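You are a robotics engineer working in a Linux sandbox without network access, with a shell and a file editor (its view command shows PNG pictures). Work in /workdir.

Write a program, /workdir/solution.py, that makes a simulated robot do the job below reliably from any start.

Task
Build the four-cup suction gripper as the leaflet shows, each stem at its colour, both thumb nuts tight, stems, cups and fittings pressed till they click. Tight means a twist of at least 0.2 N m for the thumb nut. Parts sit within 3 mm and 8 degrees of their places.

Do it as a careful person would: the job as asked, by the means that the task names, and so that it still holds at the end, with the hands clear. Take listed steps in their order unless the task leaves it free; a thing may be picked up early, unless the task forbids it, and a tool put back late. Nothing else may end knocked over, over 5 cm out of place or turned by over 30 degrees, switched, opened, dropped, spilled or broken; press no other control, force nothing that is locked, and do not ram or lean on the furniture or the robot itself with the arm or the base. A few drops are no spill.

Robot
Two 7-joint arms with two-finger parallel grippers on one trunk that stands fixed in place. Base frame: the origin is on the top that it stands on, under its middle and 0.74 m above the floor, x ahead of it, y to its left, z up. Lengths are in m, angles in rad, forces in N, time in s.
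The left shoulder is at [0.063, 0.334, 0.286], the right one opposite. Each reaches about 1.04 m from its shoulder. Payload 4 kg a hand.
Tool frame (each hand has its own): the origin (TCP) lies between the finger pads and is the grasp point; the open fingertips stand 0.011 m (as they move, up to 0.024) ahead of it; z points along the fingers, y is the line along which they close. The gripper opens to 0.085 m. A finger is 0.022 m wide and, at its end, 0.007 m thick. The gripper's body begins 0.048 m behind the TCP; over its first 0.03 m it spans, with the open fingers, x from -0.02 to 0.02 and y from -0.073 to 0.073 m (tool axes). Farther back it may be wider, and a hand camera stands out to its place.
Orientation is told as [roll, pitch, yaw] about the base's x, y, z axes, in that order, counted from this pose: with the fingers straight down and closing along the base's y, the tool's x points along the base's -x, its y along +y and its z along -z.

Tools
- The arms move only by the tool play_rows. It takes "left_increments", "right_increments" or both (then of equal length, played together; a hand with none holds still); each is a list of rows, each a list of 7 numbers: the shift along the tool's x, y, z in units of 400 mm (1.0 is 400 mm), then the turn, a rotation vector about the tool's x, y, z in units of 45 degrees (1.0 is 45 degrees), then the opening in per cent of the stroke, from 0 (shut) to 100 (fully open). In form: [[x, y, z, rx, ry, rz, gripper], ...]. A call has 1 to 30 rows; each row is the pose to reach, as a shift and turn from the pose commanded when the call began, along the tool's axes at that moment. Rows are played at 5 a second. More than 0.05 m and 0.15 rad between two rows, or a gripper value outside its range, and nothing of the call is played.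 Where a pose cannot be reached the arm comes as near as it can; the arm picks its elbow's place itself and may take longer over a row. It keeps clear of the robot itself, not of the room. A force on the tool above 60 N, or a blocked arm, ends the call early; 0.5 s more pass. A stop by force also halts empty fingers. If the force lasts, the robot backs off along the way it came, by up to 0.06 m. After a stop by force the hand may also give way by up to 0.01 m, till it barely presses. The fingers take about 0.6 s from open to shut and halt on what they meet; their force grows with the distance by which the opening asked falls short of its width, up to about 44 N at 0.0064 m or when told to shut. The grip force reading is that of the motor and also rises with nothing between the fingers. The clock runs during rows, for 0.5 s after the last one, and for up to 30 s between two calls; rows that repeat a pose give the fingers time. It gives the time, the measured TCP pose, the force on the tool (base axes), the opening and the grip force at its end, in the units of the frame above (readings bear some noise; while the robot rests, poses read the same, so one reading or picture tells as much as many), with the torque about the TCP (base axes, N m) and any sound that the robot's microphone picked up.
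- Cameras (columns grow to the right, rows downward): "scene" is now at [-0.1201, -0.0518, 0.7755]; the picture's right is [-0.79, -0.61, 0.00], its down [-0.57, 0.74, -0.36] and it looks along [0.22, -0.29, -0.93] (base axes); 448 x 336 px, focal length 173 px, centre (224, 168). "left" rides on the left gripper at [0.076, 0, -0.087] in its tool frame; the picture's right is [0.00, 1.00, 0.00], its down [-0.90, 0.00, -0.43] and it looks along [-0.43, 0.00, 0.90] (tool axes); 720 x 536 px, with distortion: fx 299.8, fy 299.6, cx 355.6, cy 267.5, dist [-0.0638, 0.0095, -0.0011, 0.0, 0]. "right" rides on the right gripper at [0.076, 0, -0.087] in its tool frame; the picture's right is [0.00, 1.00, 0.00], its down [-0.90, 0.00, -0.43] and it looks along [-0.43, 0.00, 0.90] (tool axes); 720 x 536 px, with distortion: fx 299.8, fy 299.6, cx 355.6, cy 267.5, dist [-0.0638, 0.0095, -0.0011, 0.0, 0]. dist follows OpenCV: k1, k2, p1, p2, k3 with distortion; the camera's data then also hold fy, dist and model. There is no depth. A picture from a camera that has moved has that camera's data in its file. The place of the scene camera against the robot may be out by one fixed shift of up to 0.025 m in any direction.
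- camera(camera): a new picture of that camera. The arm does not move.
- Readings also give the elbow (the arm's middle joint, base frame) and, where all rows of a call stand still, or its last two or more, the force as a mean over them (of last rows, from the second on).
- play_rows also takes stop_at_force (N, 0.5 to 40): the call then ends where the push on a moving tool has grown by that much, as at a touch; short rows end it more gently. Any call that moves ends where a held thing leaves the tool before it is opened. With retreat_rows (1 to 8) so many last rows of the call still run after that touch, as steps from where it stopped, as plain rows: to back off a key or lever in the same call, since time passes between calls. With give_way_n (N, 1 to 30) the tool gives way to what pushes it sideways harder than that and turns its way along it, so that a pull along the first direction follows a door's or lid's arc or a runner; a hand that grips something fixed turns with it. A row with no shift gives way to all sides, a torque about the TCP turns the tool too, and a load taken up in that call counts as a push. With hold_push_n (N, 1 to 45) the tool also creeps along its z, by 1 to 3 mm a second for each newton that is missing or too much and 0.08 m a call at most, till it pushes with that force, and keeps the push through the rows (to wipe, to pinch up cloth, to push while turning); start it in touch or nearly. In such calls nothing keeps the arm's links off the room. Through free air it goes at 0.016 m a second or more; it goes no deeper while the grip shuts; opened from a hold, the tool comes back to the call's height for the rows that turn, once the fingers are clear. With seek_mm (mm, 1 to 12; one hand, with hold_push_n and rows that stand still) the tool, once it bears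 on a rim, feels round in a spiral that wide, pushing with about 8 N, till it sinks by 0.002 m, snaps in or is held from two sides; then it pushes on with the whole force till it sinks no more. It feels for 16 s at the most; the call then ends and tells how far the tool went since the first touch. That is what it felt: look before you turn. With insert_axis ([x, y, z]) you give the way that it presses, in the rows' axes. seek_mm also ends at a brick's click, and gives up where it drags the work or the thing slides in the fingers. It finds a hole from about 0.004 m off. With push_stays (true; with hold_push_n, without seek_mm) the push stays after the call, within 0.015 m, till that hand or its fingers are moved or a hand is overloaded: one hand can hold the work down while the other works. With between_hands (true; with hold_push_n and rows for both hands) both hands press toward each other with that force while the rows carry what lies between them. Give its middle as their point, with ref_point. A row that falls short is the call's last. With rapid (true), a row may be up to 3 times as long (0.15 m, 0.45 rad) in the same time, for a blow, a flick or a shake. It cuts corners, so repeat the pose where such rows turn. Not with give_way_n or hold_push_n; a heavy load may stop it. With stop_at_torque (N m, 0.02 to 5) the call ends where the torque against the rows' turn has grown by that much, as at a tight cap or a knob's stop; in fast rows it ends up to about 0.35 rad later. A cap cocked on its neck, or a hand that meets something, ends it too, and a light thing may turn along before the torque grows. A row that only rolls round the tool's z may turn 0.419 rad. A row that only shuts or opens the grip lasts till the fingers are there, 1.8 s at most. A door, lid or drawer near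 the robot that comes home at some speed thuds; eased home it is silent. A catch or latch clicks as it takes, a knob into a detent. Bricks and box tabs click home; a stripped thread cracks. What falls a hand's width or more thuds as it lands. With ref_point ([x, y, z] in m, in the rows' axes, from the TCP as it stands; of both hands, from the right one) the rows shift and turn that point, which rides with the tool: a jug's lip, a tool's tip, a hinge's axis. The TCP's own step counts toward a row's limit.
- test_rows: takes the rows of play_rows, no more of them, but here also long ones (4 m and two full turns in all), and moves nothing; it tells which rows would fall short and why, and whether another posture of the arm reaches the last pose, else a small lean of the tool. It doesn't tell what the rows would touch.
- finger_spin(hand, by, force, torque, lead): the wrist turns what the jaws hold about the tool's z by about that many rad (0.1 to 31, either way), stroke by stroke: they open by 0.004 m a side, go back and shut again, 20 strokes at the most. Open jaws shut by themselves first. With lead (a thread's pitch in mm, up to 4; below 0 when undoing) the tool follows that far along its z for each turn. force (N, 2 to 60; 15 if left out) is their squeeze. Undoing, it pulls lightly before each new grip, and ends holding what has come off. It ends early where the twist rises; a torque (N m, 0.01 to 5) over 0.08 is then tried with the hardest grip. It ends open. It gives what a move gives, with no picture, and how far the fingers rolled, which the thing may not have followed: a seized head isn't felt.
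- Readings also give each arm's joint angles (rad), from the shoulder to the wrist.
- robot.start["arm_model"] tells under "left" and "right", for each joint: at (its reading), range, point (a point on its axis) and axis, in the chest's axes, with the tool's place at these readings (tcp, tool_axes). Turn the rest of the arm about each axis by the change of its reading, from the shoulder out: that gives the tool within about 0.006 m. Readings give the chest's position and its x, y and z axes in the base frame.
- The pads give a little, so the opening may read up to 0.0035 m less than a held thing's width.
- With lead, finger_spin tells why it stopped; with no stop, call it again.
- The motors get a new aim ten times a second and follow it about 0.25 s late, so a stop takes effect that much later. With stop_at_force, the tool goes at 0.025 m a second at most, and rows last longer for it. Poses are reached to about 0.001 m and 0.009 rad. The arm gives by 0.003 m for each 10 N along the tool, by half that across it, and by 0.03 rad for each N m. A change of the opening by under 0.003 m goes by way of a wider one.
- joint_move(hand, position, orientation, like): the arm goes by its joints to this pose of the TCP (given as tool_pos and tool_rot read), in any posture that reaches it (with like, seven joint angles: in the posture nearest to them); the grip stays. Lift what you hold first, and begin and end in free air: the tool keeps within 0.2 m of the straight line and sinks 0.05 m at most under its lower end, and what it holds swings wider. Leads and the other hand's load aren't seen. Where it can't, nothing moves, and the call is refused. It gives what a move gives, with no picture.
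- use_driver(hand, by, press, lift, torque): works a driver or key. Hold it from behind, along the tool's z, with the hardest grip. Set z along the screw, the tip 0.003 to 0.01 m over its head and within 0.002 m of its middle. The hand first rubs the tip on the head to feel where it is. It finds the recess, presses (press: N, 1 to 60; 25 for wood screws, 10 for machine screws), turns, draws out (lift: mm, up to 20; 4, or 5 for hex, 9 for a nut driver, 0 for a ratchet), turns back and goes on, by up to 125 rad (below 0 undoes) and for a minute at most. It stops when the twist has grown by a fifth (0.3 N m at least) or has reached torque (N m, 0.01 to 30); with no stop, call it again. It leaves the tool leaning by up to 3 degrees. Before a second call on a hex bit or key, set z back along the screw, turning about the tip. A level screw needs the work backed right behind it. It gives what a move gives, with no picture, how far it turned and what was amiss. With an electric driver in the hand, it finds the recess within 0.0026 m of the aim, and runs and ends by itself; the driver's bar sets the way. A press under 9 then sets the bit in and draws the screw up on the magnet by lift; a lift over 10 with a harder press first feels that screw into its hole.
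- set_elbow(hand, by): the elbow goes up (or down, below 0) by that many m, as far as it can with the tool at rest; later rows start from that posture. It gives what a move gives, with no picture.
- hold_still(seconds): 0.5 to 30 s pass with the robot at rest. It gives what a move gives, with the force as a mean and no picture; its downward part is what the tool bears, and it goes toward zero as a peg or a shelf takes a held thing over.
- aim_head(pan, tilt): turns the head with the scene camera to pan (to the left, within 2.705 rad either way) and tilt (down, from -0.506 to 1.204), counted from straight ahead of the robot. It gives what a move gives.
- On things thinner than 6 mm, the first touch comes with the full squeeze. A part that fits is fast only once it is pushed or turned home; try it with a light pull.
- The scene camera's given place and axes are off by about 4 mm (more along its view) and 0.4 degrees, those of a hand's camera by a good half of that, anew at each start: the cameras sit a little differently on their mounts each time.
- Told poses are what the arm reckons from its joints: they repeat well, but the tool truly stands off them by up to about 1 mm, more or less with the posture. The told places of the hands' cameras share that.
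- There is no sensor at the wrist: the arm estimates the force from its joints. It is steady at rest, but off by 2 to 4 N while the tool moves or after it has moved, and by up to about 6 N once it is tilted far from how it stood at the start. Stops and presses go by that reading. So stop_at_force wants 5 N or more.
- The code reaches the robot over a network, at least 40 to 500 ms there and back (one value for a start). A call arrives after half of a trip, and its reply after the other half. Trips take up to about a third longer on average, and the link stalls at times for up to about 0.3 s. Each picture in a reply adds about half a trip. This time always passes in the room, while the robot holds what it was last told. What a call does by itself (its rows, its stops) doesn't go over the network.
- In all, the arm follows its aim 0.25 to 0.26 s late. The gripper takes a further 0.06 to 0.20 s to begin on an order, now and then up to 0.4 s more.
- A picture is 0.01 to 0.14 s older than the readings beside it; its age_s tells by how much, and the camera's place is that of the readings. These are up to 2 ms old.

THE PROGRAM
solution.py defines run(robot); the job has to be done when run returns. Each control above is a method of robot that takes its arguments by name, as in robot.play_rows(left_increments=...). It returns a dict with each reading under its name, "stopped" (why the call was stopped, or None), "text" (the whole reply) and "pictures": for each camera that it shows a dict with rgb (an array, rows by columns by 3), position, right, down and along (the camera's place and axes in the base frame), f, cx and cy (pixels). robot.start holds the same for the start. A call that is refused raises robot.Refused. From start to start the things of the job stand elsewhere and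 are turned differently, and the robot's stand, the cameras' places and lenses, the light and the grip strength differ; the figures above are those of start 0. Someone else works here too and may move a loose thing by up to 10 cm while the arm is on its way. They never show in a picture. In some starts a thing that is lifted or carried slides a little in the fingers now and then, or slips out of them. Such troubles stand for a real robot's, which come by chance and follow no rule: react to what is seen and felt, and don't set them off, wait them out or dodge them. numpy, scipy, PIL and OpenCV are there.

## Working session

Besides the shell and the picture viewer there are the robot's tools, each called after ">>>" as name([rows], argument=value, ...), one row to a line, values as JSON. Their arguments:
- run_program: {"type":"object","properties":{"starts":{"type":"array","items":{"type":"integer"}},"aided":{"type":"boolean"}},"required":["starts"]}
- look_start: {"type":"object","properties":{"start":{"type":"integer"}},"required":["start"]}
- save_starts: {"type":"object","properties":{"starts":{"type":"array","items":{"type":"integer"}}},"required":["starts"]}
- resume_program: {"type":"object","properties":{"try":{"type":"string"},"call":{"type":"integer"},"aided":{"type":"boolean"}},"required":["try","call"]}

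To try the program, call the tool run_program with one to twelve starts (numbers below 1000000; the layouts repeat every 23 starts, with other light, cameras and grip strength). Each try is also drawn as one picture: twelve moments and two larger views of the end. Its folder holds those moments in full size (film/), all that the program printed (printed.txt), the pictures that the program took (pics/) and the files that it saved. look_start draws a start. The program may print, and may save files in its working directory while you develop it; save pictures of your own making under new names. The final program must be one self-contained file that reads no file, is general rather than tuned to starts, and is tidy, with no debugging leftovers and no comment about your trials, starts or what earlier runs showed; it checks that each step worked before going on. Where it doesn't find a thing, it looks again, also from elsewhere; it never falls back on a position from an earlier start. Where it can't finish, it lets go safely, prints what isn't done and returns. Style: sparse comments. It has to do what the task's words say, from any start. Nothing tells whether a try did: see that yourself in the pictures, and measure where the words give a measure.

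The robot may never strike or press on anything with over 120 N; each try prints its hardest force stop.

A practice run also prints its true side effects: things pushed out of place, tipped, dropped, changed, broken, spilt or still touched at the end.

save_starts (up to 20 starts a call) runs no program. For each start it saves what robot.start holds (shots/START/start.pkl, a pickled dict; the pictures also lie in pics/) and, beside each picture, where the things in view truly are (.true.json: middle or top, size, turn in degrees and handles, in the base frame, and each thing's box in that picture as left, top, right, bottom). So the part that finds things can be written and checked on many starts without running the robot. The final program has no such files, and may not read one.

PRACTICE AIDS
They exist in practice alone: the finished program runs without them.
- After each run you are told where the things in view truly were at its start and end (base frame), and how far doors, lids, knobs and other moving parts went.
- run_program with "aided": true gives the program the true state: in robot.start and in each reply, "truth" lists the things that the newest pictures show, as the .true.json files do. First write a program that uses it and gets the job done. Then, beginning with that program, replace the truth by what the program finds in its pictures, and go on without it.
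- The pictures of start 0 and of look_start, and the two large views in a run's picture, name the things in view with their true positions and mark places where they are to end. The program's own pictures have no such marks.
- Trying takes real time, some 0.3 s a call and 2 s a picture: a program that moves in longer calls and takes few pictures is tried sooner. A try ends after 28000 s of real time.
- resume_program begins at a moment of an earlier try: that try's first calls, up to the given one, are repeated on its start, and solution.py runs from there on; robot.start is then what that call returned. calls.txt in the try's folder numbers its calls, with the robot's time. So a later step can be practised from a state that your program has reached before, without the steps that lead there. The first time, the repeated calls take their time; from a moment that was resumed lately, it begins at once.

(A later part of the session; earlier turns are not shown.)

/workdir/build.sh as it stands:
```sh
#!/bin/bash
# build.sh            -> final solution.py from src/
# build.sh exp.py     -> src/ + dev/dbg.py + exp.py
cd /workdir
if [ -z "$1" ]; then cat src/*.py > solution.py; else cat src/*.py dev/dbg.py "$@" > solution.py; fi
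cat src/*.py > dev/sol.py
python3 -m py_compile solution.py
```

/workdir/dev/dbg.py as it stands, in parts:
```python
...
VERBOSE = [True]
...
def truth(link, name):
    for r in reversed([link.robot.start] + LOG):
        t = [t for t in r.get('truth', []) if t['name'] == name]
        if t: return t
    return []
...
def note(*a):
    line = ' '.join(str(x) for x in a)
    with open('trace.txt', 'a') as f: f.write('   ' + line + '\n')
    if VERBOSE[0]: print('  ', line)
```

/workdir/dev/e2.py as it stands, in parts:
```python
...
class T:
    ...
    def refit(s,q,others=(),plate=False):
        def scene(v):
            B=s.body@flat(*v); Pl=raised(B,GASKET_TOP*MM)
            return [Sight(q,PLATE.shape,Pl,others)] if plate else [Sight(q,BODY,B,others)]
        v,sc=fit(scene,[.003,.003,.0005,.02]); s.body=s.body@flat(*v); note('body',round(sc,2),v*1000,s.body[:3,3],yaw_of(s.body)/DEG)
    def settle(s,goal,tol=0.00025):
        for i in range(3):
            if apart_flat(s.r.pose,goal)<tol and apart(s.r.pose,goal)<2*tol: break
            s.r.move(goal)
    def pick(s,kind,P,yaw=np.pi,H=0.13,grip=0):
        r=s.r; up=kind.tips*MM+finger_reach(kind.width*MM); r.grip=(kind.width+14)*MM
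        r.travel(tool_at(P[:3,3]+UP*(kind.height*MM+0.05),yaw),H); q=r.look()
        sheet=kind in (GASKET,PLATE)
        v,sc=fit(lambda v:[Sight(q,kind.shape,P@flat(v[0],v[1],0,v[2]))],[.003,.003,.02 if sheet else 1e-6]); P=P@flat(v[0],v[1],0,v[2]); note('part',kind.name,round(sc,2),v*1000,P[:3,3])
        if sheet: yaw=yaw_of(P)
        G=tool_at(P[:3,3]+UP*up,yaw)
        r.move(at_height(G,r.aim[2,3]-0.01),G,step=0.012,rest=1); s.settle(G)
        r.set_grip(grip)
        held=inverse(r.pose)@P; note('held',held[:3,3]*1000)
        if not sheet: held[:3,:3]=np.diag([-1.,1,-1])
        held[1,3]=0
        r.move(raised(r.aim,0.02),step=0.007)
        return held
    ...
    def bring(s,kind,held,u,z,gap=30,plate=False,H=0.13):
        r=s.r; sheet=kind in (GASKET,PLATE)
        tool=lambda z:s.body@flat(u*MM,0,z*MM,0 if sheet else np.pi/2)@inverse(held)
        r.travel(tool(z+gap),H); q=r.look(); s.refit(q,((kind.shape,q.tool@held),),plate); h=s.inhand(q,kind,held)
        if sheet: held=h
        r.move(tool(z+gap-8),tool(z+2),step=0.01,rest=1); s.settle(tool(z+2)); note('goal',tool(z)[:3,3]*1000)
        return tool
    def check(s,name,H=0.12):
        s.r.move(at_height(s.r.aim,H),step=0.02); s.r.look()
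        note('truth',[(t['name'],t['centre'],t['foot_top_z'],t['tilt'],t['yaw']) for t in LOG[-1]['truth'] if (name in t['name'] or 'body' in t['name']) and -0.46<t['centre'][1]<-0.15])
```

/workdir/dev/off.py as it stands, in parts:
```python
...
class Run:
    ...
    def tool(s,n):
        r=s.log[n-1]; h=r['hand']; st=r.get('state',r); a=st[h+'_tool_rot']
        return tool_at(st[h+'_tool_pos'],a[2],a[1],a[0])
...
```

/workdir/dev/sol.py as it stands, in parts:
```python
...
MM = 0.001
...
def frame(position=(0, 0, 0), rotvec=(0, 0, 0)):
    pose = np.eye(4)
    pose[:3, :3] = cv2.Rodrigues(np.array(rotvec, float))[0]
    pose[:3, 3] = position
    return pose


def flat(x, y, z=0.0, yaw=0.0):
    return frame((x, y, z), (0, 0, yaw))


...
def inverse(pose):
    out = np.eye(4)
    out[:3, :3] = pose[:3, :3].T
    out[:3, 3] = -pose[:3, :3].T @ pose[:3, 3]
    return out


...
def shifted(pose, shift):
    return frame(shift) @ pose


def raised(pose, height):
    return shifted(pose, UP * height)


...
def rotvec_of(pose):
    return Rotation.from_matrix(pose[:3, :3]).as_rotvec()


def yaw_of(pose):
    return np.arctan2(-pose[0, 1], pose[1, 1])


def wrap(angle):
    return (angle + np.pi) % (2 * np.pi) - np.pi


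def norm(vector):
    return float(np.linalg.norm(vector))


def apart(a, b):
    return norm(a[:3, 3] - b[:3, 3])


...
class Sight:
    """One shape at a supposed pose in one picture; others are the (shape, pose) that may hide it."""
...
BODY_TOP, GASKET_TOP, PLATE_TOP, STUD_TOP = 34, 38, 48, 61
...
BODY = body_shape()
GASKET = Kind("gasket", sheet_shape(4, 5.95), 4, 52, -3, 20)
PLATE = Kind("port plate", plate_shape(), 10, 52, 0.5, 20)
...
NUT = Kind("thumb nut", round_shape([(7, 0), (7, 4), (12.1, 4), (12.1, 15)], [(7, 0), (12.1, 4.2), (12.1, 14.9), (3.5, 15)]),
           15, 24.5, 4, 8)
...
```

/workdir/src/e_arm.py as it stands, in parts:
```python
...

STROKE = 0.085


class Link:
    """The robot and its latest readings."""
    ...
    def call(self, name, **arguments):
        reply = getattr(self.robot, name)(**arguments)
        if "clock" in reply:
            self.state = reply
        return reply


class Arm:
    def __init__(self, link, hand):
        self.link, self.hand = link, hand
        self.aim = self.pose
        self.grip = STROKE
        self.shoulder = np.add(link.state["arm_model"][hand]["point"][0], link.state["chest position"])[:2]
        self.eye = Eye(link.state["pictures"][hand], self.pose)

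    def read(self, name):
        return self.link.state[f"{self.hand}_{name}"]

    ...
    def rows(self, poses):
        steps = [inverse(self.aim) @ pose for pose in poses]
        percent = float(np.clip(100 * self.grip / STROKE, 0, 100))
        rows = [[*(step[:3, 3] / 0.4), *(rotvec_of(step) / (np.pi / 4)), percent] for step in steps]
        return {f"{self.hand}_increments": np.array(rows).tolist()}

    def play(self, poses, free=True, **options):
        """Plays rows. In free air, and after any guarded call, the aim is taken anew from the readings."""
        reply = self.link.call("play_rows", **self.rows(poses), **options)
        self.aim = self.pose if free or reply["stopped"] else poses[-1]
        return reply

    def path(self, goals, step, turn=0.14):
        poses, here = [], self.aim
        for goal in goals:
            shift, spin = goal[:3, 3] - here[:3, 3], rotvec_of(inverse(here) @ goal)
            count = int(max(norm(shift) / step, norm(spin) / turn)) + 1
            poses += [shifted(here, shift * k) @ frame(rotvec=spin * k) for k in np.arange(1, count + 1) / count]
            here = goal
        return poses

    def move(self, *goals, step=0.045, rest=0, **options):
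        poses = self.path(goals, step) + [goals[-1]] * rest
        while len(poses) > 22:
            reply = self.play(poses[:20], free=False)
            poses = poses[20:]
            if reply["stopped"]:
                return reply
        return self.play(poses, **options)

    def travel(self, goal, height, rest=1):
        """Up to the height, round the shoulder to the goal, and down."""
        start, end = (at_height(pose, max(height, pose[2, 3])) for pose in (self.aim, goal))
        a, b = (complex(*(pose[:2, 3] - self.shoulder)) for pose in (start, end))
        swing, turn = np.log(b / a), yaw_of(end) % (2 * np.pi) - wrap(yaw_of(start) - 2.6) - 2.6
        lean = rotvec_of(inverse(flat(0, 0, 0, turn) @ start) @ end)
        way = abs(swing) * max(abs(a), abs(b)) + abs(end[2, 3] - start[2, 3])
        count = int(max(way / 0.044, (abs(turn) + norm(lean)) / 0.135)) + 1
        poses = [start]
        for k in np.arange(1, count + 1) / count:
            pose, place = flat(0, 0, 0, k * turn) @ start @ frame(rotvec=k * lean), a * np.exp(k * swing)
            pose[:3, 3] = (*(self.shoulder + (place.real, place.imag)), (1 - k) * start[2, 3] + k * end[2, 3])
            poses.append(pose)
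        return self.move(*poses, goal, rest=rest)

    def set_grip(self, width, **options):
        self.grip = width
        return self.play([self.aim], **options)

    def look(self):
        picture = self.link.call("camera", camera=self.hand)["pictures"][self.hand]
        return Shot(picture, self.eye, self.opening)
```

View /tmp/m.png

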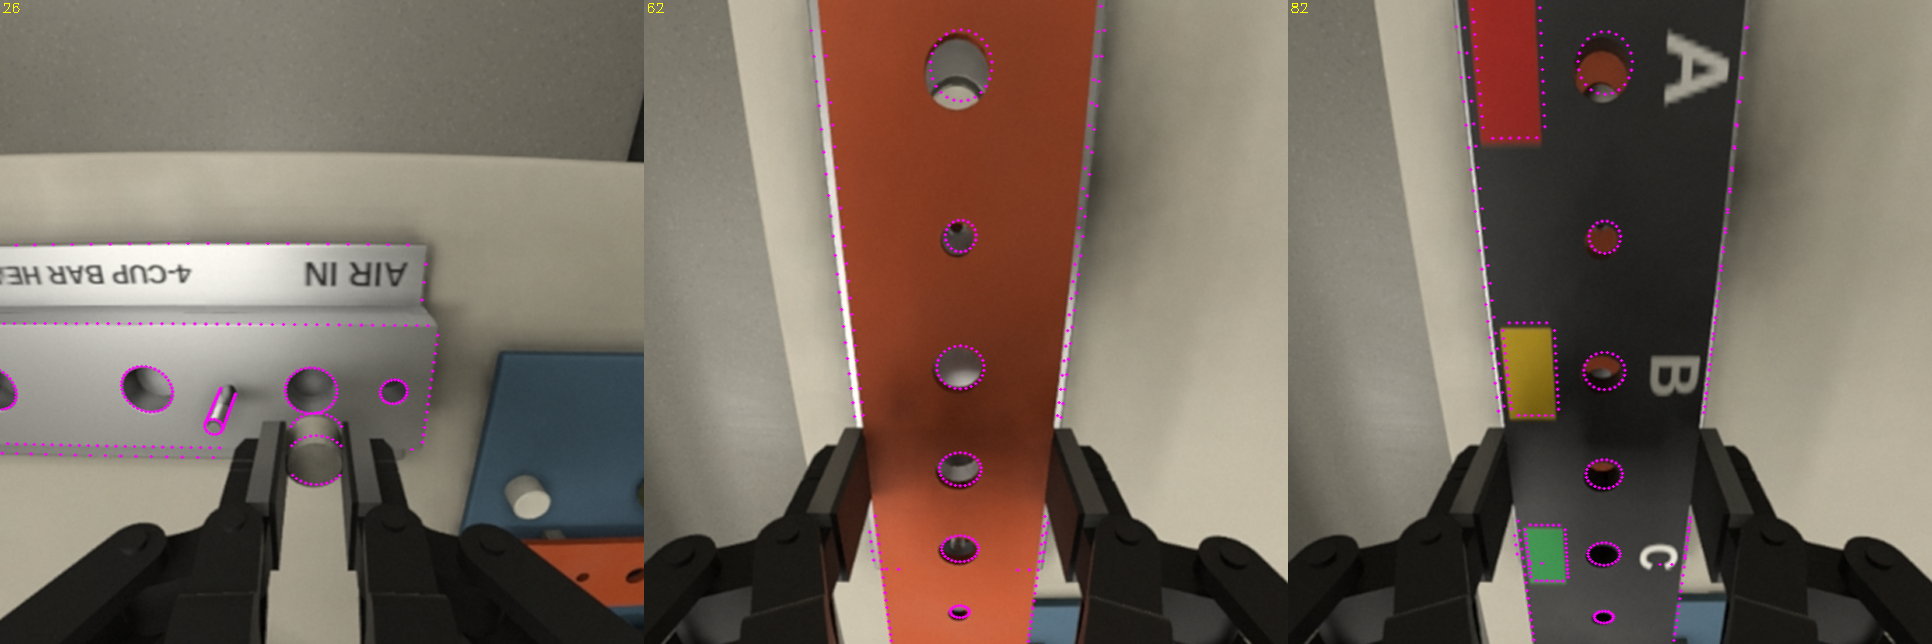

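```bash
cd /workdir; python3 - <<'E'
s=open('src/e_arm.py').read()
a=s.index("    def play(self"); b=s.index("    def path(self")
s=s[:a]+'''    def play(self, poses, free=True, **options):
        reply = self.link.call("play_rows", **self.rows(poses), **options)
        if reply["stopped"] or "hold_push_n" in options or "out of reach" in reply["text"]:
            self.lose_aim()
        else:
            self.follow_aim(poses[-1], free)
        return reply

    def lose_aim(self):
        self.aim, self.doubt = self.pose, np.diag(np.repeat((2 * MM, 0.01), 3) ** 2)

    def follow_aim(self, aim, free):
        """Rows count from the commanded pose, which is not told: filter it from the readings in free air."""
        lever = np.eye(6)
        lever[:3, 3:] = np.cross(np.eye(3), self.aim[:3, 3] - aim[:3, 3])
        self.aim, self.doubt = aim, lever @ self.doubt @ lever.T + SCATTER / 100
        if free:
            error = np.r_[self.pose[:3, 3] - aim[:3, 3], rotvec_of(self.pose @ inverse(aim))]
            weight = np.linalg.inv(self.doubt + SCATTER)
            if error @ weight @ error > 40:
                return self.lose_aim()
            change = self.doubt @ weight @ error
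            self.doubt = self.doubt - self.doubt @ weight @ self.doubt
            self.aim = frame(aim[:3, 3] + change[:3], change[3:]) @ shifted(aim, -aim[:3, 3])

'''+s[b:]
s=s.replace("        self.aim = self.pose\n        self.grip","        self.lose_aim()\n        self.grip")
s=s.replace("STROKE = 0.085\n","STROKE = 0.085\nSCATTER = np.diag(np.repeat((0.4 * MM, 0.0015), 3) ** 2)\nINNER_REACH = 0.235\n")
a=s.index("        a, b = (complex"); b=s.index("        return self.move(*poses, goal")
s=s[:a]+'''        turn = wrap(yaw_of(end) - 2.6) - wrap(yaw_of(start) - 2.6)
        lean = rotvec_of(inverse(flat(0, 0, 0, turn) @ start) @ end)
        inner = min(INNER_REACH, *(norm(pose[:2, 3] - self.shoulder) for pose in (start, end)))
        count = int(max(apart(start, end) / 0.036, (abs(turn) + norm(lean)) / 0.135)) + 1
        poses = [start]
        for k in np.arange(1, count + 1) / count:
            pose = flat(0, 0, 0, k * turn) @ start @ frame(rotvec=k * lean)
            pose[:3, 3] = (1 - k) * start[:3, 3] + k * end[:3, 3]
            out = pose[:2, 3] - self.shoulder
            pose[:2, 3] = self.shoulder + out * max(1, inner / norm(out))
            poses.append(pose)
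'''+s[b:]
open('src/e_arm.py','w').write(s)
s=open('dev/e2.py').read()
s=s.replace("; s.settle(G)","").replace("; s.settle(tool(z+2))","")
s=s.replace("r.travel(tool(z+gap),H); q=r.look(); s.refit(q,((kind.shape,q.tool@held),),plate)","r.travel(shifted(tool(z+gap),(-0.06,0,0.03) if sheet else (0,0,0)),H); q=r.look(); s.refit(q,((kind.shape,q.tool@held),),plate)")
s=s.replace("if sheet: held=h","held=h if sheet else frame(h[:3,3],(0,np.pi,0))")
s=s.replace("return [Sight(q,PLATE.shape,Pl,others)] if plate else","Ga=raised(B,BODY_TOP*MM)\n            if plate=='g': return [Sight(q,GASKET.shape,Ga,others),Sight(q,BODY,B,others+((GASKET.shape,Ga),))]\n            return [Sight(q,PLATE.shape,Pl,others)] if plate else")
open('dev/e2.py','w').write(s)
E
cat > dev/e3.py <<'E'
def run(robot):
    VERBOSE[0]=False
    s=T(robot); r=s.r; r.grip=0.07
    P=flat(.114,-.62,.02,np.pi/2)
    held=s.pick(PLATE,P,np.pi/2,H=0.11); tool=s.bring(PLATE,held,0,STUD_TOP,gap=25,H=0.11,plate='g')
    r.move(tool(GASKET_TOP+1),step=0.002,stop_at_force=8)
    r.set_grip(0.07); s.check('')
    VERBOSE[0]=True
    held=s.pick(NUT,flat(.248,-.59,.008),H=0.11); tool=s.bring(NUT,held,-64,STUD_TOP,H=0.11,plate=True)
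    r.move(tool(PLATE_TOP),step=0.001,stop_at_force=6)
    r.look(); note(truth(s.L,'thumb nut'))
    for i in range(4):
        q=s.L.call('finger_spin',hand='right',by=25,lead=1.0,torque=0.3); r.lose_aim()
        r.look(); note(truth(s.L,'thumb nut')[0],r.read('torque'),r.read('joint angles'))
        if 'twist' in q['text']: break
    r.grip=0.04
    s.check('nut')
E
./build.sh dev/e2.py dev/e3.py
```

```text
(no output)
```

>>> resume_program(try="009_start8", call=71, aided=true)

```text
start 8: the program ran to its end; ended at 207 s after 32 calls; force stops 0; side effects: none; picture: runs/011_start8/film.png
truly, at the start (base frame, m): gripper body middle [0.208, -0.311, 0.03], turned 99.0 degrees; filter plug middle [0.247, -0.725, 0.015], turned -90.0 degrees; filter plug middle [0.29, -0.695, 0.015], turned -90.0 degrees; filter plug middle [0.29, -0.545, 0.015], turned -90.0 degrees; filter plug middle [0.247, -0.515, 0.015], turned -90.0 degrees; gasket middle [0.196, -0.62, 0.022], turned 90.0 degrees; port plate middle [0.114, -0.62, 0.025], turned 90.0 degrees; thumb nut middle [0.248, -0.65, 0.016], turned -90.0 degrees; thumb nut middle [0.248, -0.59, 0.016], turned -90.0 degrees; hose coupler middle [0.267, -0.07, 0.031], turned 90.0 degrees; vacuum sensor middle [0.267, 0.0, 0.029], turned 90.0 degrees; brass silencer middle [0.267, 0.07, 0.033], turned 90.0 degrees; red cup stem middle [0.122, 0.03, 0.038], turned 90.0 degrees; green cup stem middle [0.122, 0.09, 0.038], turned 90.0 degrees; bellows cup middle [0.194, -0.09, 0.025], turned -90.0 degrees; bellows cup middle [0.194, -0.03, 0.025], turned -90.0 degrees
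truly, at the end (base frame, m): gripper body middle [0.317, -0.309, 0.03], turned 90.0 degrees; filter plug middle [0.317, -0.404, 0.027], turned -95.0 degrees; filter plug middle [0.317, -0.341, 0.027], turned -93.0 degrees; gasket middle [0.317, -0.309, 0.037], turned 90.0 degrees; port plate middle [0.317, -0.309, 0.044], turned 90.0 degrees; thumb nut middle [0.298, -0.386, 0.061], turned 176.0 degrees; hose coupler middle [0.267, -0.07, 0.031], turned 90.0 degrees; vacuum sensor middle [0.267, 0.0, 0.029], turned 90.0 degrees; brass silencer middle [0.267, 0.07, 0.033], turned 90.0 degrees; red cup stem middle [0.122, 0.03, 0.038], turned 90.0 degrees; yellow cup stem middle [0.122, -0.09, 0.038], turned 90.0 degrees; green cup stem middle [0.122, 0.09, 0.038], turned 90.0 degrees; blue cup stem middle [0.122, -0.03, 0.038], turned 90.0 degrees; bellows cup middle [0.194, -0.09, 0.025], turned -90.0 degrees; bellows cup middle [0.194, -0.03, 0.025], turned -90.0 degrees; bellows cup middle [0.194, 0.03, 0.025], turned -90.0 degrees
ool changed by as much as was asked; the commanded pose now lies on the row's line, as far along as the tool got"}
#22 camera right 
   [{'name': 'thumb nut', 'centre': [0.248, -0.65, 0.016], 'size': [0.026, 0.024, 0.015], 'yaw': -90.0, 'tilt': 0, 'foot_top_z': [0.008, 0.023]}, {'name': 'thumb nut', 'centre': [0.316, -0.375, 0.068], 'size': [0.026, 0.024, 0.015], 'yaw': -90.0, 'tilt': 0, 'foot_top_z': [0.061, 0.076]}]
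#23 175.3 r finger_spin {'by': 25, 'lead': 1.0, 'torque': 0.3} p[308.0, -376.6, 87.5] r[0.025, -0.002, 1.752] F[-0.6, 0.3, 0.1] o0.0148 g31.8 {'stopped': 'the grip shut on nothing', 'fingers rolled': 4.538, 'strokes': 2}
#24 camera right 
   {'name': 'thumb nut', 'centre': [0.307, -0.375, 0.061], 'size': [0.026, 0.024, 0.015], 'yaw': -69.0, 'tilt': 86, 'foot_top_z': [0.045, 0.077]} [-0.23, 0.03, -0.18] [0.38, 0.374, 0.716, 2.426, -0.496, 0.503, -0.642]
#25 199.8 r finger_spin {'by': 25, 'lead': 1.0, 'torque': 0.3} p[313.3, -366.7, 85.2] r[0.024, 0.0, 1.583] F[0.2, -1.3, -0.3] o0.0 g25.8 {'stopped': 'the grip shut on nothing', 'fingers rolled': 3.316, 'strokes': 2}
#26 camera right 
   {'name': 'thumb nut', 'centre': [0.298, -0.386, 0.061], 'size': [0.026, 0.024, 0.015], 'yaw': 176.0, 'tilt': 90, 'foot_top_z': [0.045, 0.077]} [-0.02, 0.19, -0.08] [0.754, 0.611, 1.274, 2.426, -0.894, 0.764, -0.353]
#27 202.5 r finger_spin {'by': 25, 'lead': 1.0, 'torque': 0.3} p[313.3, -366.7, 85.2] r[0.024, 0.0, 1.583] F[0.6, -0.7, 0.0] o0.0 g25.5 {'stopped': 'the jaws are shut, and hold nothing', 'fingers rolled': 0.0, 'strokes': 0}
#28 camera right 
   {'name': 'thumb nut', 'centre': [0.298, -0.386, 0.061], 'size': [0.026, 0.024, 0.015], 'yaw': 176.0, 'tilt': 90, 'foot_top_z': [0.045, 0.077]} [-0.1, 0.28, -0.07] [0.754, 0.611, 1.274, 2.426, -0.894, 0.764, -0.353]
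#29 205.1 r finger_spin {'by': 25, 'lead': 1.0, 'torque': 0.3} p[313.3, -366.7, 85.2] r[0.024, 0.0, 1.583] F[0.3, -1.7, 0.2] o0.0 g25.3 {'stopped': 'the jaws are shut, and hold nothing', 'fingers rolled': 0.0, 'strokes': 0}
#30 camera right 
   {'name': 'thumb nut', 'centre': [0.298, -0.386, 0.061], 'size': [0.026, 0.024, 0.015], 'yaw': 176.0, 'tilt': 90, 'foot_top_z': [0.045, 0.077]} [0.02, 0.26, -0.07] [0.754, 0.611, 1.274, 2.426, -0.894, 0.764, -0.353]
#31 206.7 r   p[312.9, -367.2, 120.3] r[0.023, 0.0, 1.583] F[0.0, 0.9, 0.8] o0.0401 g0.1 
#32 camera right 
   truth [('gripper body', [0.317, -0.309, 0.03], [0.0, 0.061], 0, 90.0), ('thumb nut', [0.298, -0.386, 0.061], [0.045, 0.077], 90, 176.0)]
```

```bash
cd /workdir && ls -la . src dev runs && cat build.sh && cat src/a_geom.py src/b_shot.py
```

```text
.:
total 72
drwxr-xr-x  9 agent agent  4096 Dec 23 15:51 .
drwxr-xr-x 22 root  root   4096 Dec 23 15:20 ..
drwxr-xr-x  2 agent agent  4096 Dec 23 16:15 __pycache__
-rwxr-xr-x  1 agent agent   290 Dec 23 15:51 build.sh
drwxr-xr-x  3 agent agent  4096 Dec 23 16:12 dev
drwxr-xr-x  2 agent agent  4096 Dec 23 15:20 pics
drwxr-xr-x 11 agent agent  4096 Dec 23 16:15 runs
drwxr-xr-x 25 agent agent  4096 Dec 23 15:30 shots
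-rw-r--r--  1 agent agent 28305 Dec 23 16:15 solution.py
drwxr-xr-x  2 agent agent  4096 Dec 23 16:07 src
drwxr-xr-x  3 agent agent  4096 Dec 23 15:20 start0

dev:
total 1212
drwxr-xr-x 3 agent agent    4096 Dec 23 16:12 .
drwxr-xr-x 9 agent agent    4096 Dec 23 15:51 ..
drwxr-xr-x 2 agent agent    4096 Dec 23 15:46 __pycache__
-rw-r--r-- 1 agent agent 1160609 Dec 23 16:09 cache.pkl
-rw-r--r-- 1 agent agent    2029 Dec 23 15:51 dbg.py
-rw-r--r-- 1 agent agent    1965 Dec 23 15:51 e1.py
-rw-r--r-- 1 agent agent    4766 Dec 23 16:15 e2.py
-rw-r--r-- 1 agent agent     795 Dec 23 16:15 e3.py
-rw-r--r-- 1 agent agent     895 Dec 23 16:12 e4.py
-rw-r--r-- 1 agent agent    1211 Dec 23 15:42 kin.py
-rw-r--r-- 1 agent agent     715 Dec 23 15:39 mont.py
-rw-r--r-- 1 agent agent    3096 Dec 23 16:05 off.py
-rw-r--r-- 1 agent agent   20715 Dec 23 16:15 sol.py
-rw-r--r-- 1 agent agent    1613 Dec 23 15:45 x.py

runs:
total 44
drwxr-xr-x 11 agent agent 4096 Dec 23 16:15 .
drwxr-xr-x  9 agent agent 4096 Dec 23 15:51 ..
drwxr-xr-x  3 agent agent 4096 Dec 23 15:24 002_start1
drwxr-xr-x  4 agent agent 4096 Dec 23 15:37 004_start1
drwxr-xr-x  4 agent agent 4096 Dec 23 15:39 005_start1
drwxr-xr-x  4 agent agent 4096 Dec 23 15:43 006_start1
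drwxr-xr-x  4 agent agent 4096 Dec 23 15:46 007_start1
drwxr-xr-x  5 agent agent 4096 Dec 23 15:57 008_start8
drwxr-xr-x  5 agent agent 4096 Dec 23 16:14 009_start8
drwxr-xr-x  3 agent agent 4096 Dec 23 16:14 010_start8
drwxr-xr-x  5 agent agent 4096 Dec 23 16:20 011_start8

src:
total 36
drwxr-xr-x 2 agent agent 4096 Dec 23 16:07 .
drwxr-xr-x 9 agent agent 4096 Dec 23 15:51 ..
-rw-r--r-- 1 agent agent 1676 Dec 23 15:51 a_geom.py
-rw-r--r-- 1 agent agent 3965 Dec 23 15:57 b_shot.py
-rw-r--r-- 1 agent agent 7351 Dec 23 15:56 c_fit.py
-rw-r--r-- 1 agent agent 2993 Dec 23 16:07 d_kit.py
-rw-r--r-- 1 agent agent 4730 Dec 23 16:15 e_arm.py
#!/bin/bash
# build.sh            -> final solution.py from src/
# build.sh exp.py     -> src/ + dev/dbg.py + exp.py
cd /workdir
if [ -z "$1" ]; then cat src/*.py > solution.py; else cat src/*.py dev/dbg.py "$@" > solution.py; fi
cat src/*.py > dev/sol.py
python3 -m py_compile solution.py
"""Builds the four-cup suction gripper in the order of its leaflet."""
import itertools
from dataclasses import dataclass, field

import cv2
import numpy as np
from scipy import ndimage
from scipy.spatial.transform import Rotation

MM = 0.001
DEG = np.pi / 180
UP = np.array([0.0, 0.0, 1.0])


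class Trouble(Exception):
    pass


# ---------------------------------------------------------------- poses (4 x 4)

def frame(position=(0, 0, 0), rotvec=(0, 0, 0)):
    pose = np.eye(4)
    pose[:3, :3] = cv2.Rodrigues(np.array(rotvec, float))[0]
    pose[:3, 3] = position
    return pose


def flat(x, y, z=0.0, yaw=0.0):
    return frame((x, y, z), (0, 0, yaw))


def tool_at(position, yaw, pitch=0.0, roll=0.0):
    pose = frame(position)
    pose[:3, :3] = Rotation.from_euler("xyz", (roll, pitch, yaw)).as_matrix() @ np.diag([-1.0, 1, -1])
    return pose


def inverse(pose):
    out = np.eye(4)
    out[:3, :3] = pose[:3, :3].T
    out[:3, 3] = -pose[:3, :3].T @ pose[:3, 3]
    return out


def apply(pose, points):
    return np.asarray(points, float) @ pose[:3, :3].T + pose[:3, 3]


def shifted(pose, shift):
    return frame(shift) @ pose


def raised(pose, height):
    return shifted(pose, UP * height)


def at_height(pose, z):
    return raised(pose, z - pose[2, 3])


def rotvec_of(pose):
    return Rotation.from_matrix(pose[:3, :3]).as_rotvec()


def yaw_of(pose):
    return np.arctan2(-pose[0, 1], pose[1, 1])


def wrap(angle):
    return (angle + np.pi) % (2 * np.pi) - np.pi


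def norm(vector):
    return float(np.linalg.norm(vector))


def apart(a, b):
    return norm(a[:3, 3] - b[:3, 3])


def apart_flat(a, b):
    return norm(a[:2, 3] - b[:2, 3])


# ---------------------------------------------------------------- pictures

class Shot:
    """A hand camera's picture together with the tool pose that it was taken from."""

    def __init__(self, picture, eye, opening):
        self.eye, self.opening = eye, opening
        self.tool = camera_pose(picture) @ inverse(eye.told)
        self.rgb = np.asarray(picture["rgb"])[..., :3].astype(np.float32)
        self.focal = np.array([picture["f"], picture.get("fy", picture["f"])])
        self.centre = np.array([picture["cx"], picture["cy"]]) - 0.5
        self.dist = np.array(picture.get("dist", np.zeros(5)), float)
        self.size = np.array(self.rgb.shape[1::-1])
        self.smooth = cv2.GaussianBlur(self.rgb, (0, 0), 0.8)
        level = 25 + cv2.GaussianBlur(self.rgb.mean(2), (0, 0), 12)[..., None]
        self.slope = [cv2.Sobel(self.smooth, -1, dx, 1 - dx, scale=1 / 8) / level for dx in (1, 0)]
        self.free = self.beside_fingers()

    def beside_fingers(self):
        free = np.ones(self.rgb.shape[:2], np.float32)
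        half, tip = self.opening / 2, finger_reach(self.opening)
        pad = [(x, half + y, tip + z) for x in (-0.012, 0.012)
               for y, z in ((-0.0005, 0.001), (0.009, 0.001), (0.015, -0.015), (0.016, -0.04), (0, -0.04))]
        link = [(x, half + y, tip + z) for x in (-0.014, 0.016)
                for y, z in ((0.003, -0.040), (0.031, -0.044), (0.08, -0.065), (0.0, -0.07))]
        for corners, side in itertools.product((pad, link), (1, -1)):
            pixels = self.project(np.array(corners) * (1, side, 1), self.eye.mount)
            cv2.fillConvexPoly(free, cv2.convexHull(pixels.round().astype(np.int32)), 0)
        palm = int(self.project((0.0, 0.0, -0.045), self.eye.mount)[1])
        free[:4] = free[palm:] = free[:, :4] = free[:, -4:] = 0
        return free

    @property
    def camera(self):
        return self.tool @ self.eye.mount

    def project(self, points, camera=None):
        local = apply(inverse(self.camera if camera is None else camera), points)
        depth = np.maximum(local[..., 2], 1e-3)
        x, y = local[..., 0] / depth, local[..., 1] / depth
        k1, k2, p1, p2, k3 = self.dist
        r2 = np.minimum(x * x + y * y, 4.0)
        radial = 1 + r2 * (k1 + r2 * (k2 + r2 * k3))
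        u = x * radial + 2 * p1 * x * y + p2 * (r2 + 2 * x * x)
        v = y * radial + p1 * (r2 + 2 * y * y) + 2 * p2 * x * y
        return np.stack([u, v], -1) * self.focal + self.centre

    def rays(self, pixels):
        seen = (np.asarray(pixels, float).reshape(-1, 1, 2) - self.centre) / self.focal
        plane = cv2.undistortPointsIter(seen, np.eye(3), self.dist, None, None, (1, 20, 0))[:, 0]
        return np.c_[plane, np.ones(len(plane))] @ self.camera[:3, :3].T

    def on_level(self, pixels, z):
        rays, origin = self.rays(pixels), self.camera[:3, 3]
        return origin + rays * ((z - origin[2]) / np.minimum(rays[:, 2:], -1e-3))


class Eye:
    """Where a hand camera sits on its tool: as told, and as calibrated."""

    def __init__(self, picture, tool):
        self.told = inverse(tool) @ camera_pose(picture)
        self.mount = self.told.copy()


def finger_reach(opening):
    """How far the fingertips stand ahead of the TCP."""
    return np.sqrt(0.0572 ** 2 - (opening / 2 - 0.0053) ** 2) - 0.033


def camera_pose(picture):
    pose = frame(picture["position"])
    axes = np.column_stack([picture[key] for key in ("right", "down", "along")])
    pose[:3, :3] = Rotation.from_matrix(axes).as_matrix()
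    return pose


def sample(image, pixels):
    """Bilinear lookup; zero outside the image."""
    grid = np.clip(pixels, -9, 9999).astype(np.float32).reshape(-1, 2)
    padded = np.r_[grid, np.zeros((-len(grid) % 512 or 512, 2), np.float32)].reshape(-1, 512, 2)
    values = cv2.remap(image, padded, None, cv2.INTER_LINEAR)
    return values.reshape((-1,) + image.shape[2:])[:len(grid)].reshape(pixels.shape[:-1] + image.shape[2:])
```

```bash
cd /workdir && cat src/c_fit.py src/d_kit.py
```

```text
# ---------------------------------------------------------------- edge models

class Shape:
    """The edges and solids of a thing in its own frame, given in mm."""

    def __init__(self):
        self.points, self.tangents = np.zeros((0, 3)), np.zeros((0, 3))
        self.cones, self.boxes, self.profiles = [], [], []

    def edge(self, points, tangents):
        self.points = np.r_[self.points, points * MM]
        self.tangents = np.r_[self.tangents, np.broadcast_to(tangents, points.shape)]
        return self

    def ring(self, radius, z, x=0.0):
        angle = np.linspace(0, 2 * np.pi, int(10 + 2.7 * radius), endpoint=False)
        cos, sin = np.cos(angle), np.sin(angle)
        return self.edge(np.c_[x + radius * cos, radius * sin, z + 0 * cos], np.c_[-sin, cos, 0 * cos])

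    def rectangle(self, length, width, z, x=0.0, y=0.0, spacing=4.1):
        corners = np.array([(x + i * length / 2, y + j * width / 2, z) for i, j in ((1, 1), (-1, 1), (-1, -1), (1, -1))])
        for a, b in zip(corners, np.roll(corners, 1, 0)):
            count = int(norm(b - a) / spacing) + 1
            self.edge(a + np.outer((np.arange(count) + 1) / (count + 1), b - a), (b - a) / norm(b - a))
        return self

    def box(self, length, width, foot, top, spacing=4.1):
        self.boxes.append(np.array([(0, 0, (foot + top) / 2), (length / 2, width / 2, (top - foot) / 2)]) * MM)
        return self.rectangle(length, width, top, spacing=spacing)

    def turned(self, profile, x=0.0):
        """A solid of revolution from (radius, z) pairs, foot first; only its outline counts as an edge."""
        profile = np.array(profile, float)
        self.profiles.append((x * MM, profile * MM))
        for a, b in zip(profile, profile[1:]):
            count = int((b[1] - a[1]) / 1.3)
            self.cones += [(x * MM, *((a + (b - a) * (k + 0.5) / count) * MM), (b[0] - a[0]) / (b[1] - a[1]))
                           for k in range(count)]
        return self

    def contour(self, eye):
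        if not self.cones:
            return self.points, self.tangents
        x, radius, z, slope = np.array(self.cones * 2).T
        side = np.repeat((1, -1), len(self.cones))
        grazing = (radius + slope * (eye[2] - z)) / np.hypot(eye[0] - x, eye[1] + 1e-9)
        angle = np.arctan2(eye[1], eye[0] - x) + side * np.arccos(np.clip(grazing, -1, 1))
        radius = np.where(abs(grazing) < 1, radius, 0)
        cos, sin = np.cos(angle), np.sin(angle)
        return (np.r_[self.points, np.c_[x + radius * cos, radius * sin, z]],
                np.r_[self.tangents, np.c_[slope * cos, slope * sin, 1 + 0 * z]])

    def contains(self, points, margin):
        inside = np.zeros(points.shape[:-1], bool)
        for middle, half in self.boxes:
            inside |= (abs(points - middle) < half + margin).all(-1)
        for x, profile in self.profiles:
            z = points[..., 2]
            radius = np.interp(z, profile[:, 1], profile[:, 0])
            inside |= ((np.hypot(points[..., 0] - x, points[..., 1]) < radius + margin)
                       & (z > profile[0, 1] - margin) & (z < profile[-1, 1] + margin))
        return inside

    def hides(self, points, eye, margin=-0.15 * MM):
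        towards = (eye - points) / np.linalg.norm(eye - points, axis=1, keepdims=True)
        steps = np.r_[0.6:6:0.9, 6:100:2.0] * MM
        return self.contains(points[:, None] + towards[:, None] * steps[:, None], margin).any(1)


@dataclass
class Sight:
    """One shape at a supposed pose in one picture; others are the (shape, pose) that may hide it."""
    shot: Shot
    shape: Shape
    pose: np.ndarray
    others: tuple = ()
    camera: np.ndarray = None

    def __post_init__(self):
        if self.camera is None:
            self.camera = self.shot.camera
        self.eye = apply(inverse(self.pose), self.camera[:3, 3])
        self.points, self.tangents = self.shape.contour(self.eye)
        self.pixels = self.shot.project(apply(self.pose, self.points), self.camera)

    def normals(self):
        along = self.shot.project(apply(self.pose, self.points + 1e-4 * self.tangents), self.camera) - self.pixels
        return along[:, ::-1] * (1, -1) / (np.linalg.norm(along, axis=1, keepdims=True) + 1e-12)

    def visible(self):
        index = np.flatnonzero(sample(self.shot.free, self.pixels) > 0.99)
        index = index[~self.shape.hides(self.points[index], self.eye)]
        for shape, pose in self.others:
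            into = inverse(pose) @ self.pose
            index = index[~shape.hides(apply(into, self.points[index]), apply(into, self.eye), 0)]
        return index

    def edges(self, index, reach):
        """For each model point: its normal, the distance to the likeliest edge along it, and that edge's weight."""
        normals = self.normals()[index]
        offsets = np.arange(-reach - 0.5, reach + 0.6, 0.5)
        pixels = self.pixels[index, None] + normals[:, None] * offsets[:, None]
        strength = edge_strength(self.shot, pixels, normals[:, None])
        before, middle, after = strength[:, :-2], strength[:, 1:-1], strength[:, 2:]
        peak = (middle >= before) & (middle > after) & (sample(self.shot.free, pixels[:, 1:-1]) > 0.99)
        merit = peak * np.sqrt(middle) * np.exp(-0.7 * (offsets[1:-1] / reach) ** 2)
        best = (np.arange(len(index)), merit.argmax(1))
        a, b, c = before[best], middle[best], after[best]
        distance = offsets[1:-1][best[1]] + 0.25 * np.clip((a - c) / np.minimum(a - 2 * b + c, -1e-9), -1, 1)
        return normals, distance, peak[best] * np.clip((b - FAINT_EDGE) / (CLEAR_EDGE - FAINT_EDGE), 0, 1)


FAINT_EDGE, CLEAR_EDGE = 0.02, 0.07


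def edge_strength(shot, pixels, normals):
    across = sample(shot.slope[0], pixels) * normals[..., :1] + sample(shot.slope[1], pixels) * normals[..., 1:]
    return np.linalg.norm(across, axis=-1)


def fit(scene, spread, reaches=(5, 3, 2, 1.5, 1.5), start=None):
    """Finds the parameters that lay the sights of scene(parameters) on the pictures' edges.

    spread is how far each parameter is expected from zero. Returns them with the share of edge points that agree.
    """
    spread = np.array(spread, float)
    values = np.zeros(len(spread)) if start is None else np.array(start, float)
    for reach in reaches:
        sights = scene(values)
        indices = [sight.visible() for sight in sights]
        if sum(map(len, indices)) < 10:
            return values, 0.0
        normals, distance, weight = map(np.concatenate, zip(*(s.edges(i, reach) for s, i in zip(sights, indices))))

        def across(others):
            return (np.concatenate([s.pixels[i] for s, i in zip(others, indices)]) * normals).sum(1)

        jacobian = np.column_stack([across(scene(values + 1e-5 * unit)) - across(sights)
                                    for unit in np.eye(len(values))]) / 1e-5
        step, prior = np.zeros(len(values)), 1 / spread ** 2
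        for scale in np.geomspace(reach, max(reach / 5, 0.5), 5):
            trust = weight / (1 + ((distance - jacobian @ step) / scale) ** 2) ** 2
            step = np.linalg.solve(jacobian.T * trust @ jacobian + np.diag(prior),
                                   jacobian.T @ (trust * distance) - prior * values)
        values = values + step
    return values, float(np.mean(weight * (abs(distance - jacobian @ step) < 1.0)))


# ---------------------------------------------------------------- the kit (mm; x runs from AIR IN to EXHAUST)

PORTS = (-96, -32, 32, 96)
STUDS = (-64, 64)
AIR_IN, EXHAUST = -128, 128
BODY_TOP, GASKET_TOP, PLATE_TOP, STUD_TOP = 34, 38, 48, 61
SPIGOT, SHOULDER = 9, 45


def body_shape():
    shape = Shape().box(284, 54, 0, BODY_TOP).box(283, 103, 0, 8, spacing=8.2)
    for x in PORTS:
        shape.ring(10, BODY_TOP, x)
    for x in (AIR_IN, EXHAUST):
        shape.ring(5.25, BODY_TOP, x)
    for x in STUDS:
        shape.turned([(3, BODY_TOP), (3, STUD_TOP - 1)], x).ring(3, STUD_TOP - 1, x)
    return shape


def sheet_shape(thickness, port_radius):
    shape = Shape().box(228, 52, 0, thickness)
    for x in (0, *PORTS):
        shape.ring(port_radius, thickness, x)
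    for x in STUDS:
        shape.ring(3.4, thickness, x)
    return shape


def plate_shape():
    shape = sheet_shape(10, 5.1)
    for x in PORTS:
        shape.rectangle(25.3, 12.3, 10.2, x, -18, spacing=2.3)
    return shape


def round_shape(profile, rings):
    shape = Shape().turned(profile)
    for radius, z in rings:
        shape.ring(radius, z)
    return shape


@dataclass(frozen=True, eq=False)
class Kind:
    name: str
    shape: Shape
    height: float
    width: float    # where the fingers hold it
    tips: float     # height of the fingertips over its foot
    stands: float   # height of its foot in the kit


SPIGOT_PROFILE = [(4, 0), (4.8, 0.9), (4.8, SPIGOT)]
BODY = body_shape()
GASKET = Kind("gasket", sheet_shape(4, 5.95), 4, 52, -3, 20)
PLATE = Kind("port plate", plate_shape(), 10, 52, 0.5, 20)
PLUG = Kind("filter plug", round_shape([(8, 0), (8.9, 0.8), (8.9, 13.4), (8.2, 14)], [(8.9, 0.8), (8.9, 13.4)]),
            14, 18, 6.5, 8)
NUT = Kind("thumb nut", round_shape([(7, 0), (7, 4), (12.1, 4), (12.1, 15)], [(7, 0), (12.1, 4.2), (12.1, 14.9), (3.5, 15)]),
           15, 24.5, 4, 8)
COUPLER = Kind("hose coupler", round_shape(SPIGOT_PROFILE + [(8.6, 9), (8.6, 16), (8, 16), (8, 37.5), (7.5, 37.5), (7.5, 39.5)],
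                                           [(4.8, 0.7), (8, 16), (7.5, 39.5), (4, 39.5)]), 40, 16, 26, 11)
SENSOR = Kind("vacuum sensor", round_shape(SPIGOT_PROFILE + [(10.3, 9), (10.3, 32.5), (3.8, 32.5), (3.8, 34.6)],
                                           [(4.8, 0.7), (10.3, 9.2), (10.3, 32.5), (3.8, 34.6)]), 35, 21, 16, 11)
SILENCER = Kind("brass silencer", round_shape(SPIGOT_PROFILE + [(8.6, 9), (8.6, 15), (7.8, 15), (6.2, 42.2)],
                                              [(4.8, 0.7), (6.2, 42.2)]), 43, 14.5, 26, 11)
STEM = Kind("cup stem", round_shape(SPIGOT_PROFILE + [(7.9, 9), (7.9, 44.4), (3.4, 44.4), (3.4, 52)],
                                    [(4.8, 0.7), (7.9, 9.3), (7.9, 44.4), (3.4, 52)]), 53, 16, 30, 11)
CUP = Kind("bellows cup", round_shape([(8.2, 0), (8.2, 11), (13.3, 16), (10, 20), (14.3, 24), (11, 27.5), (17, 33.9)],
                                      [(8.2, 0), (13.3, 16), (14.3, 24), (17, 33.9)]), 34, 34, 12, 8)
```

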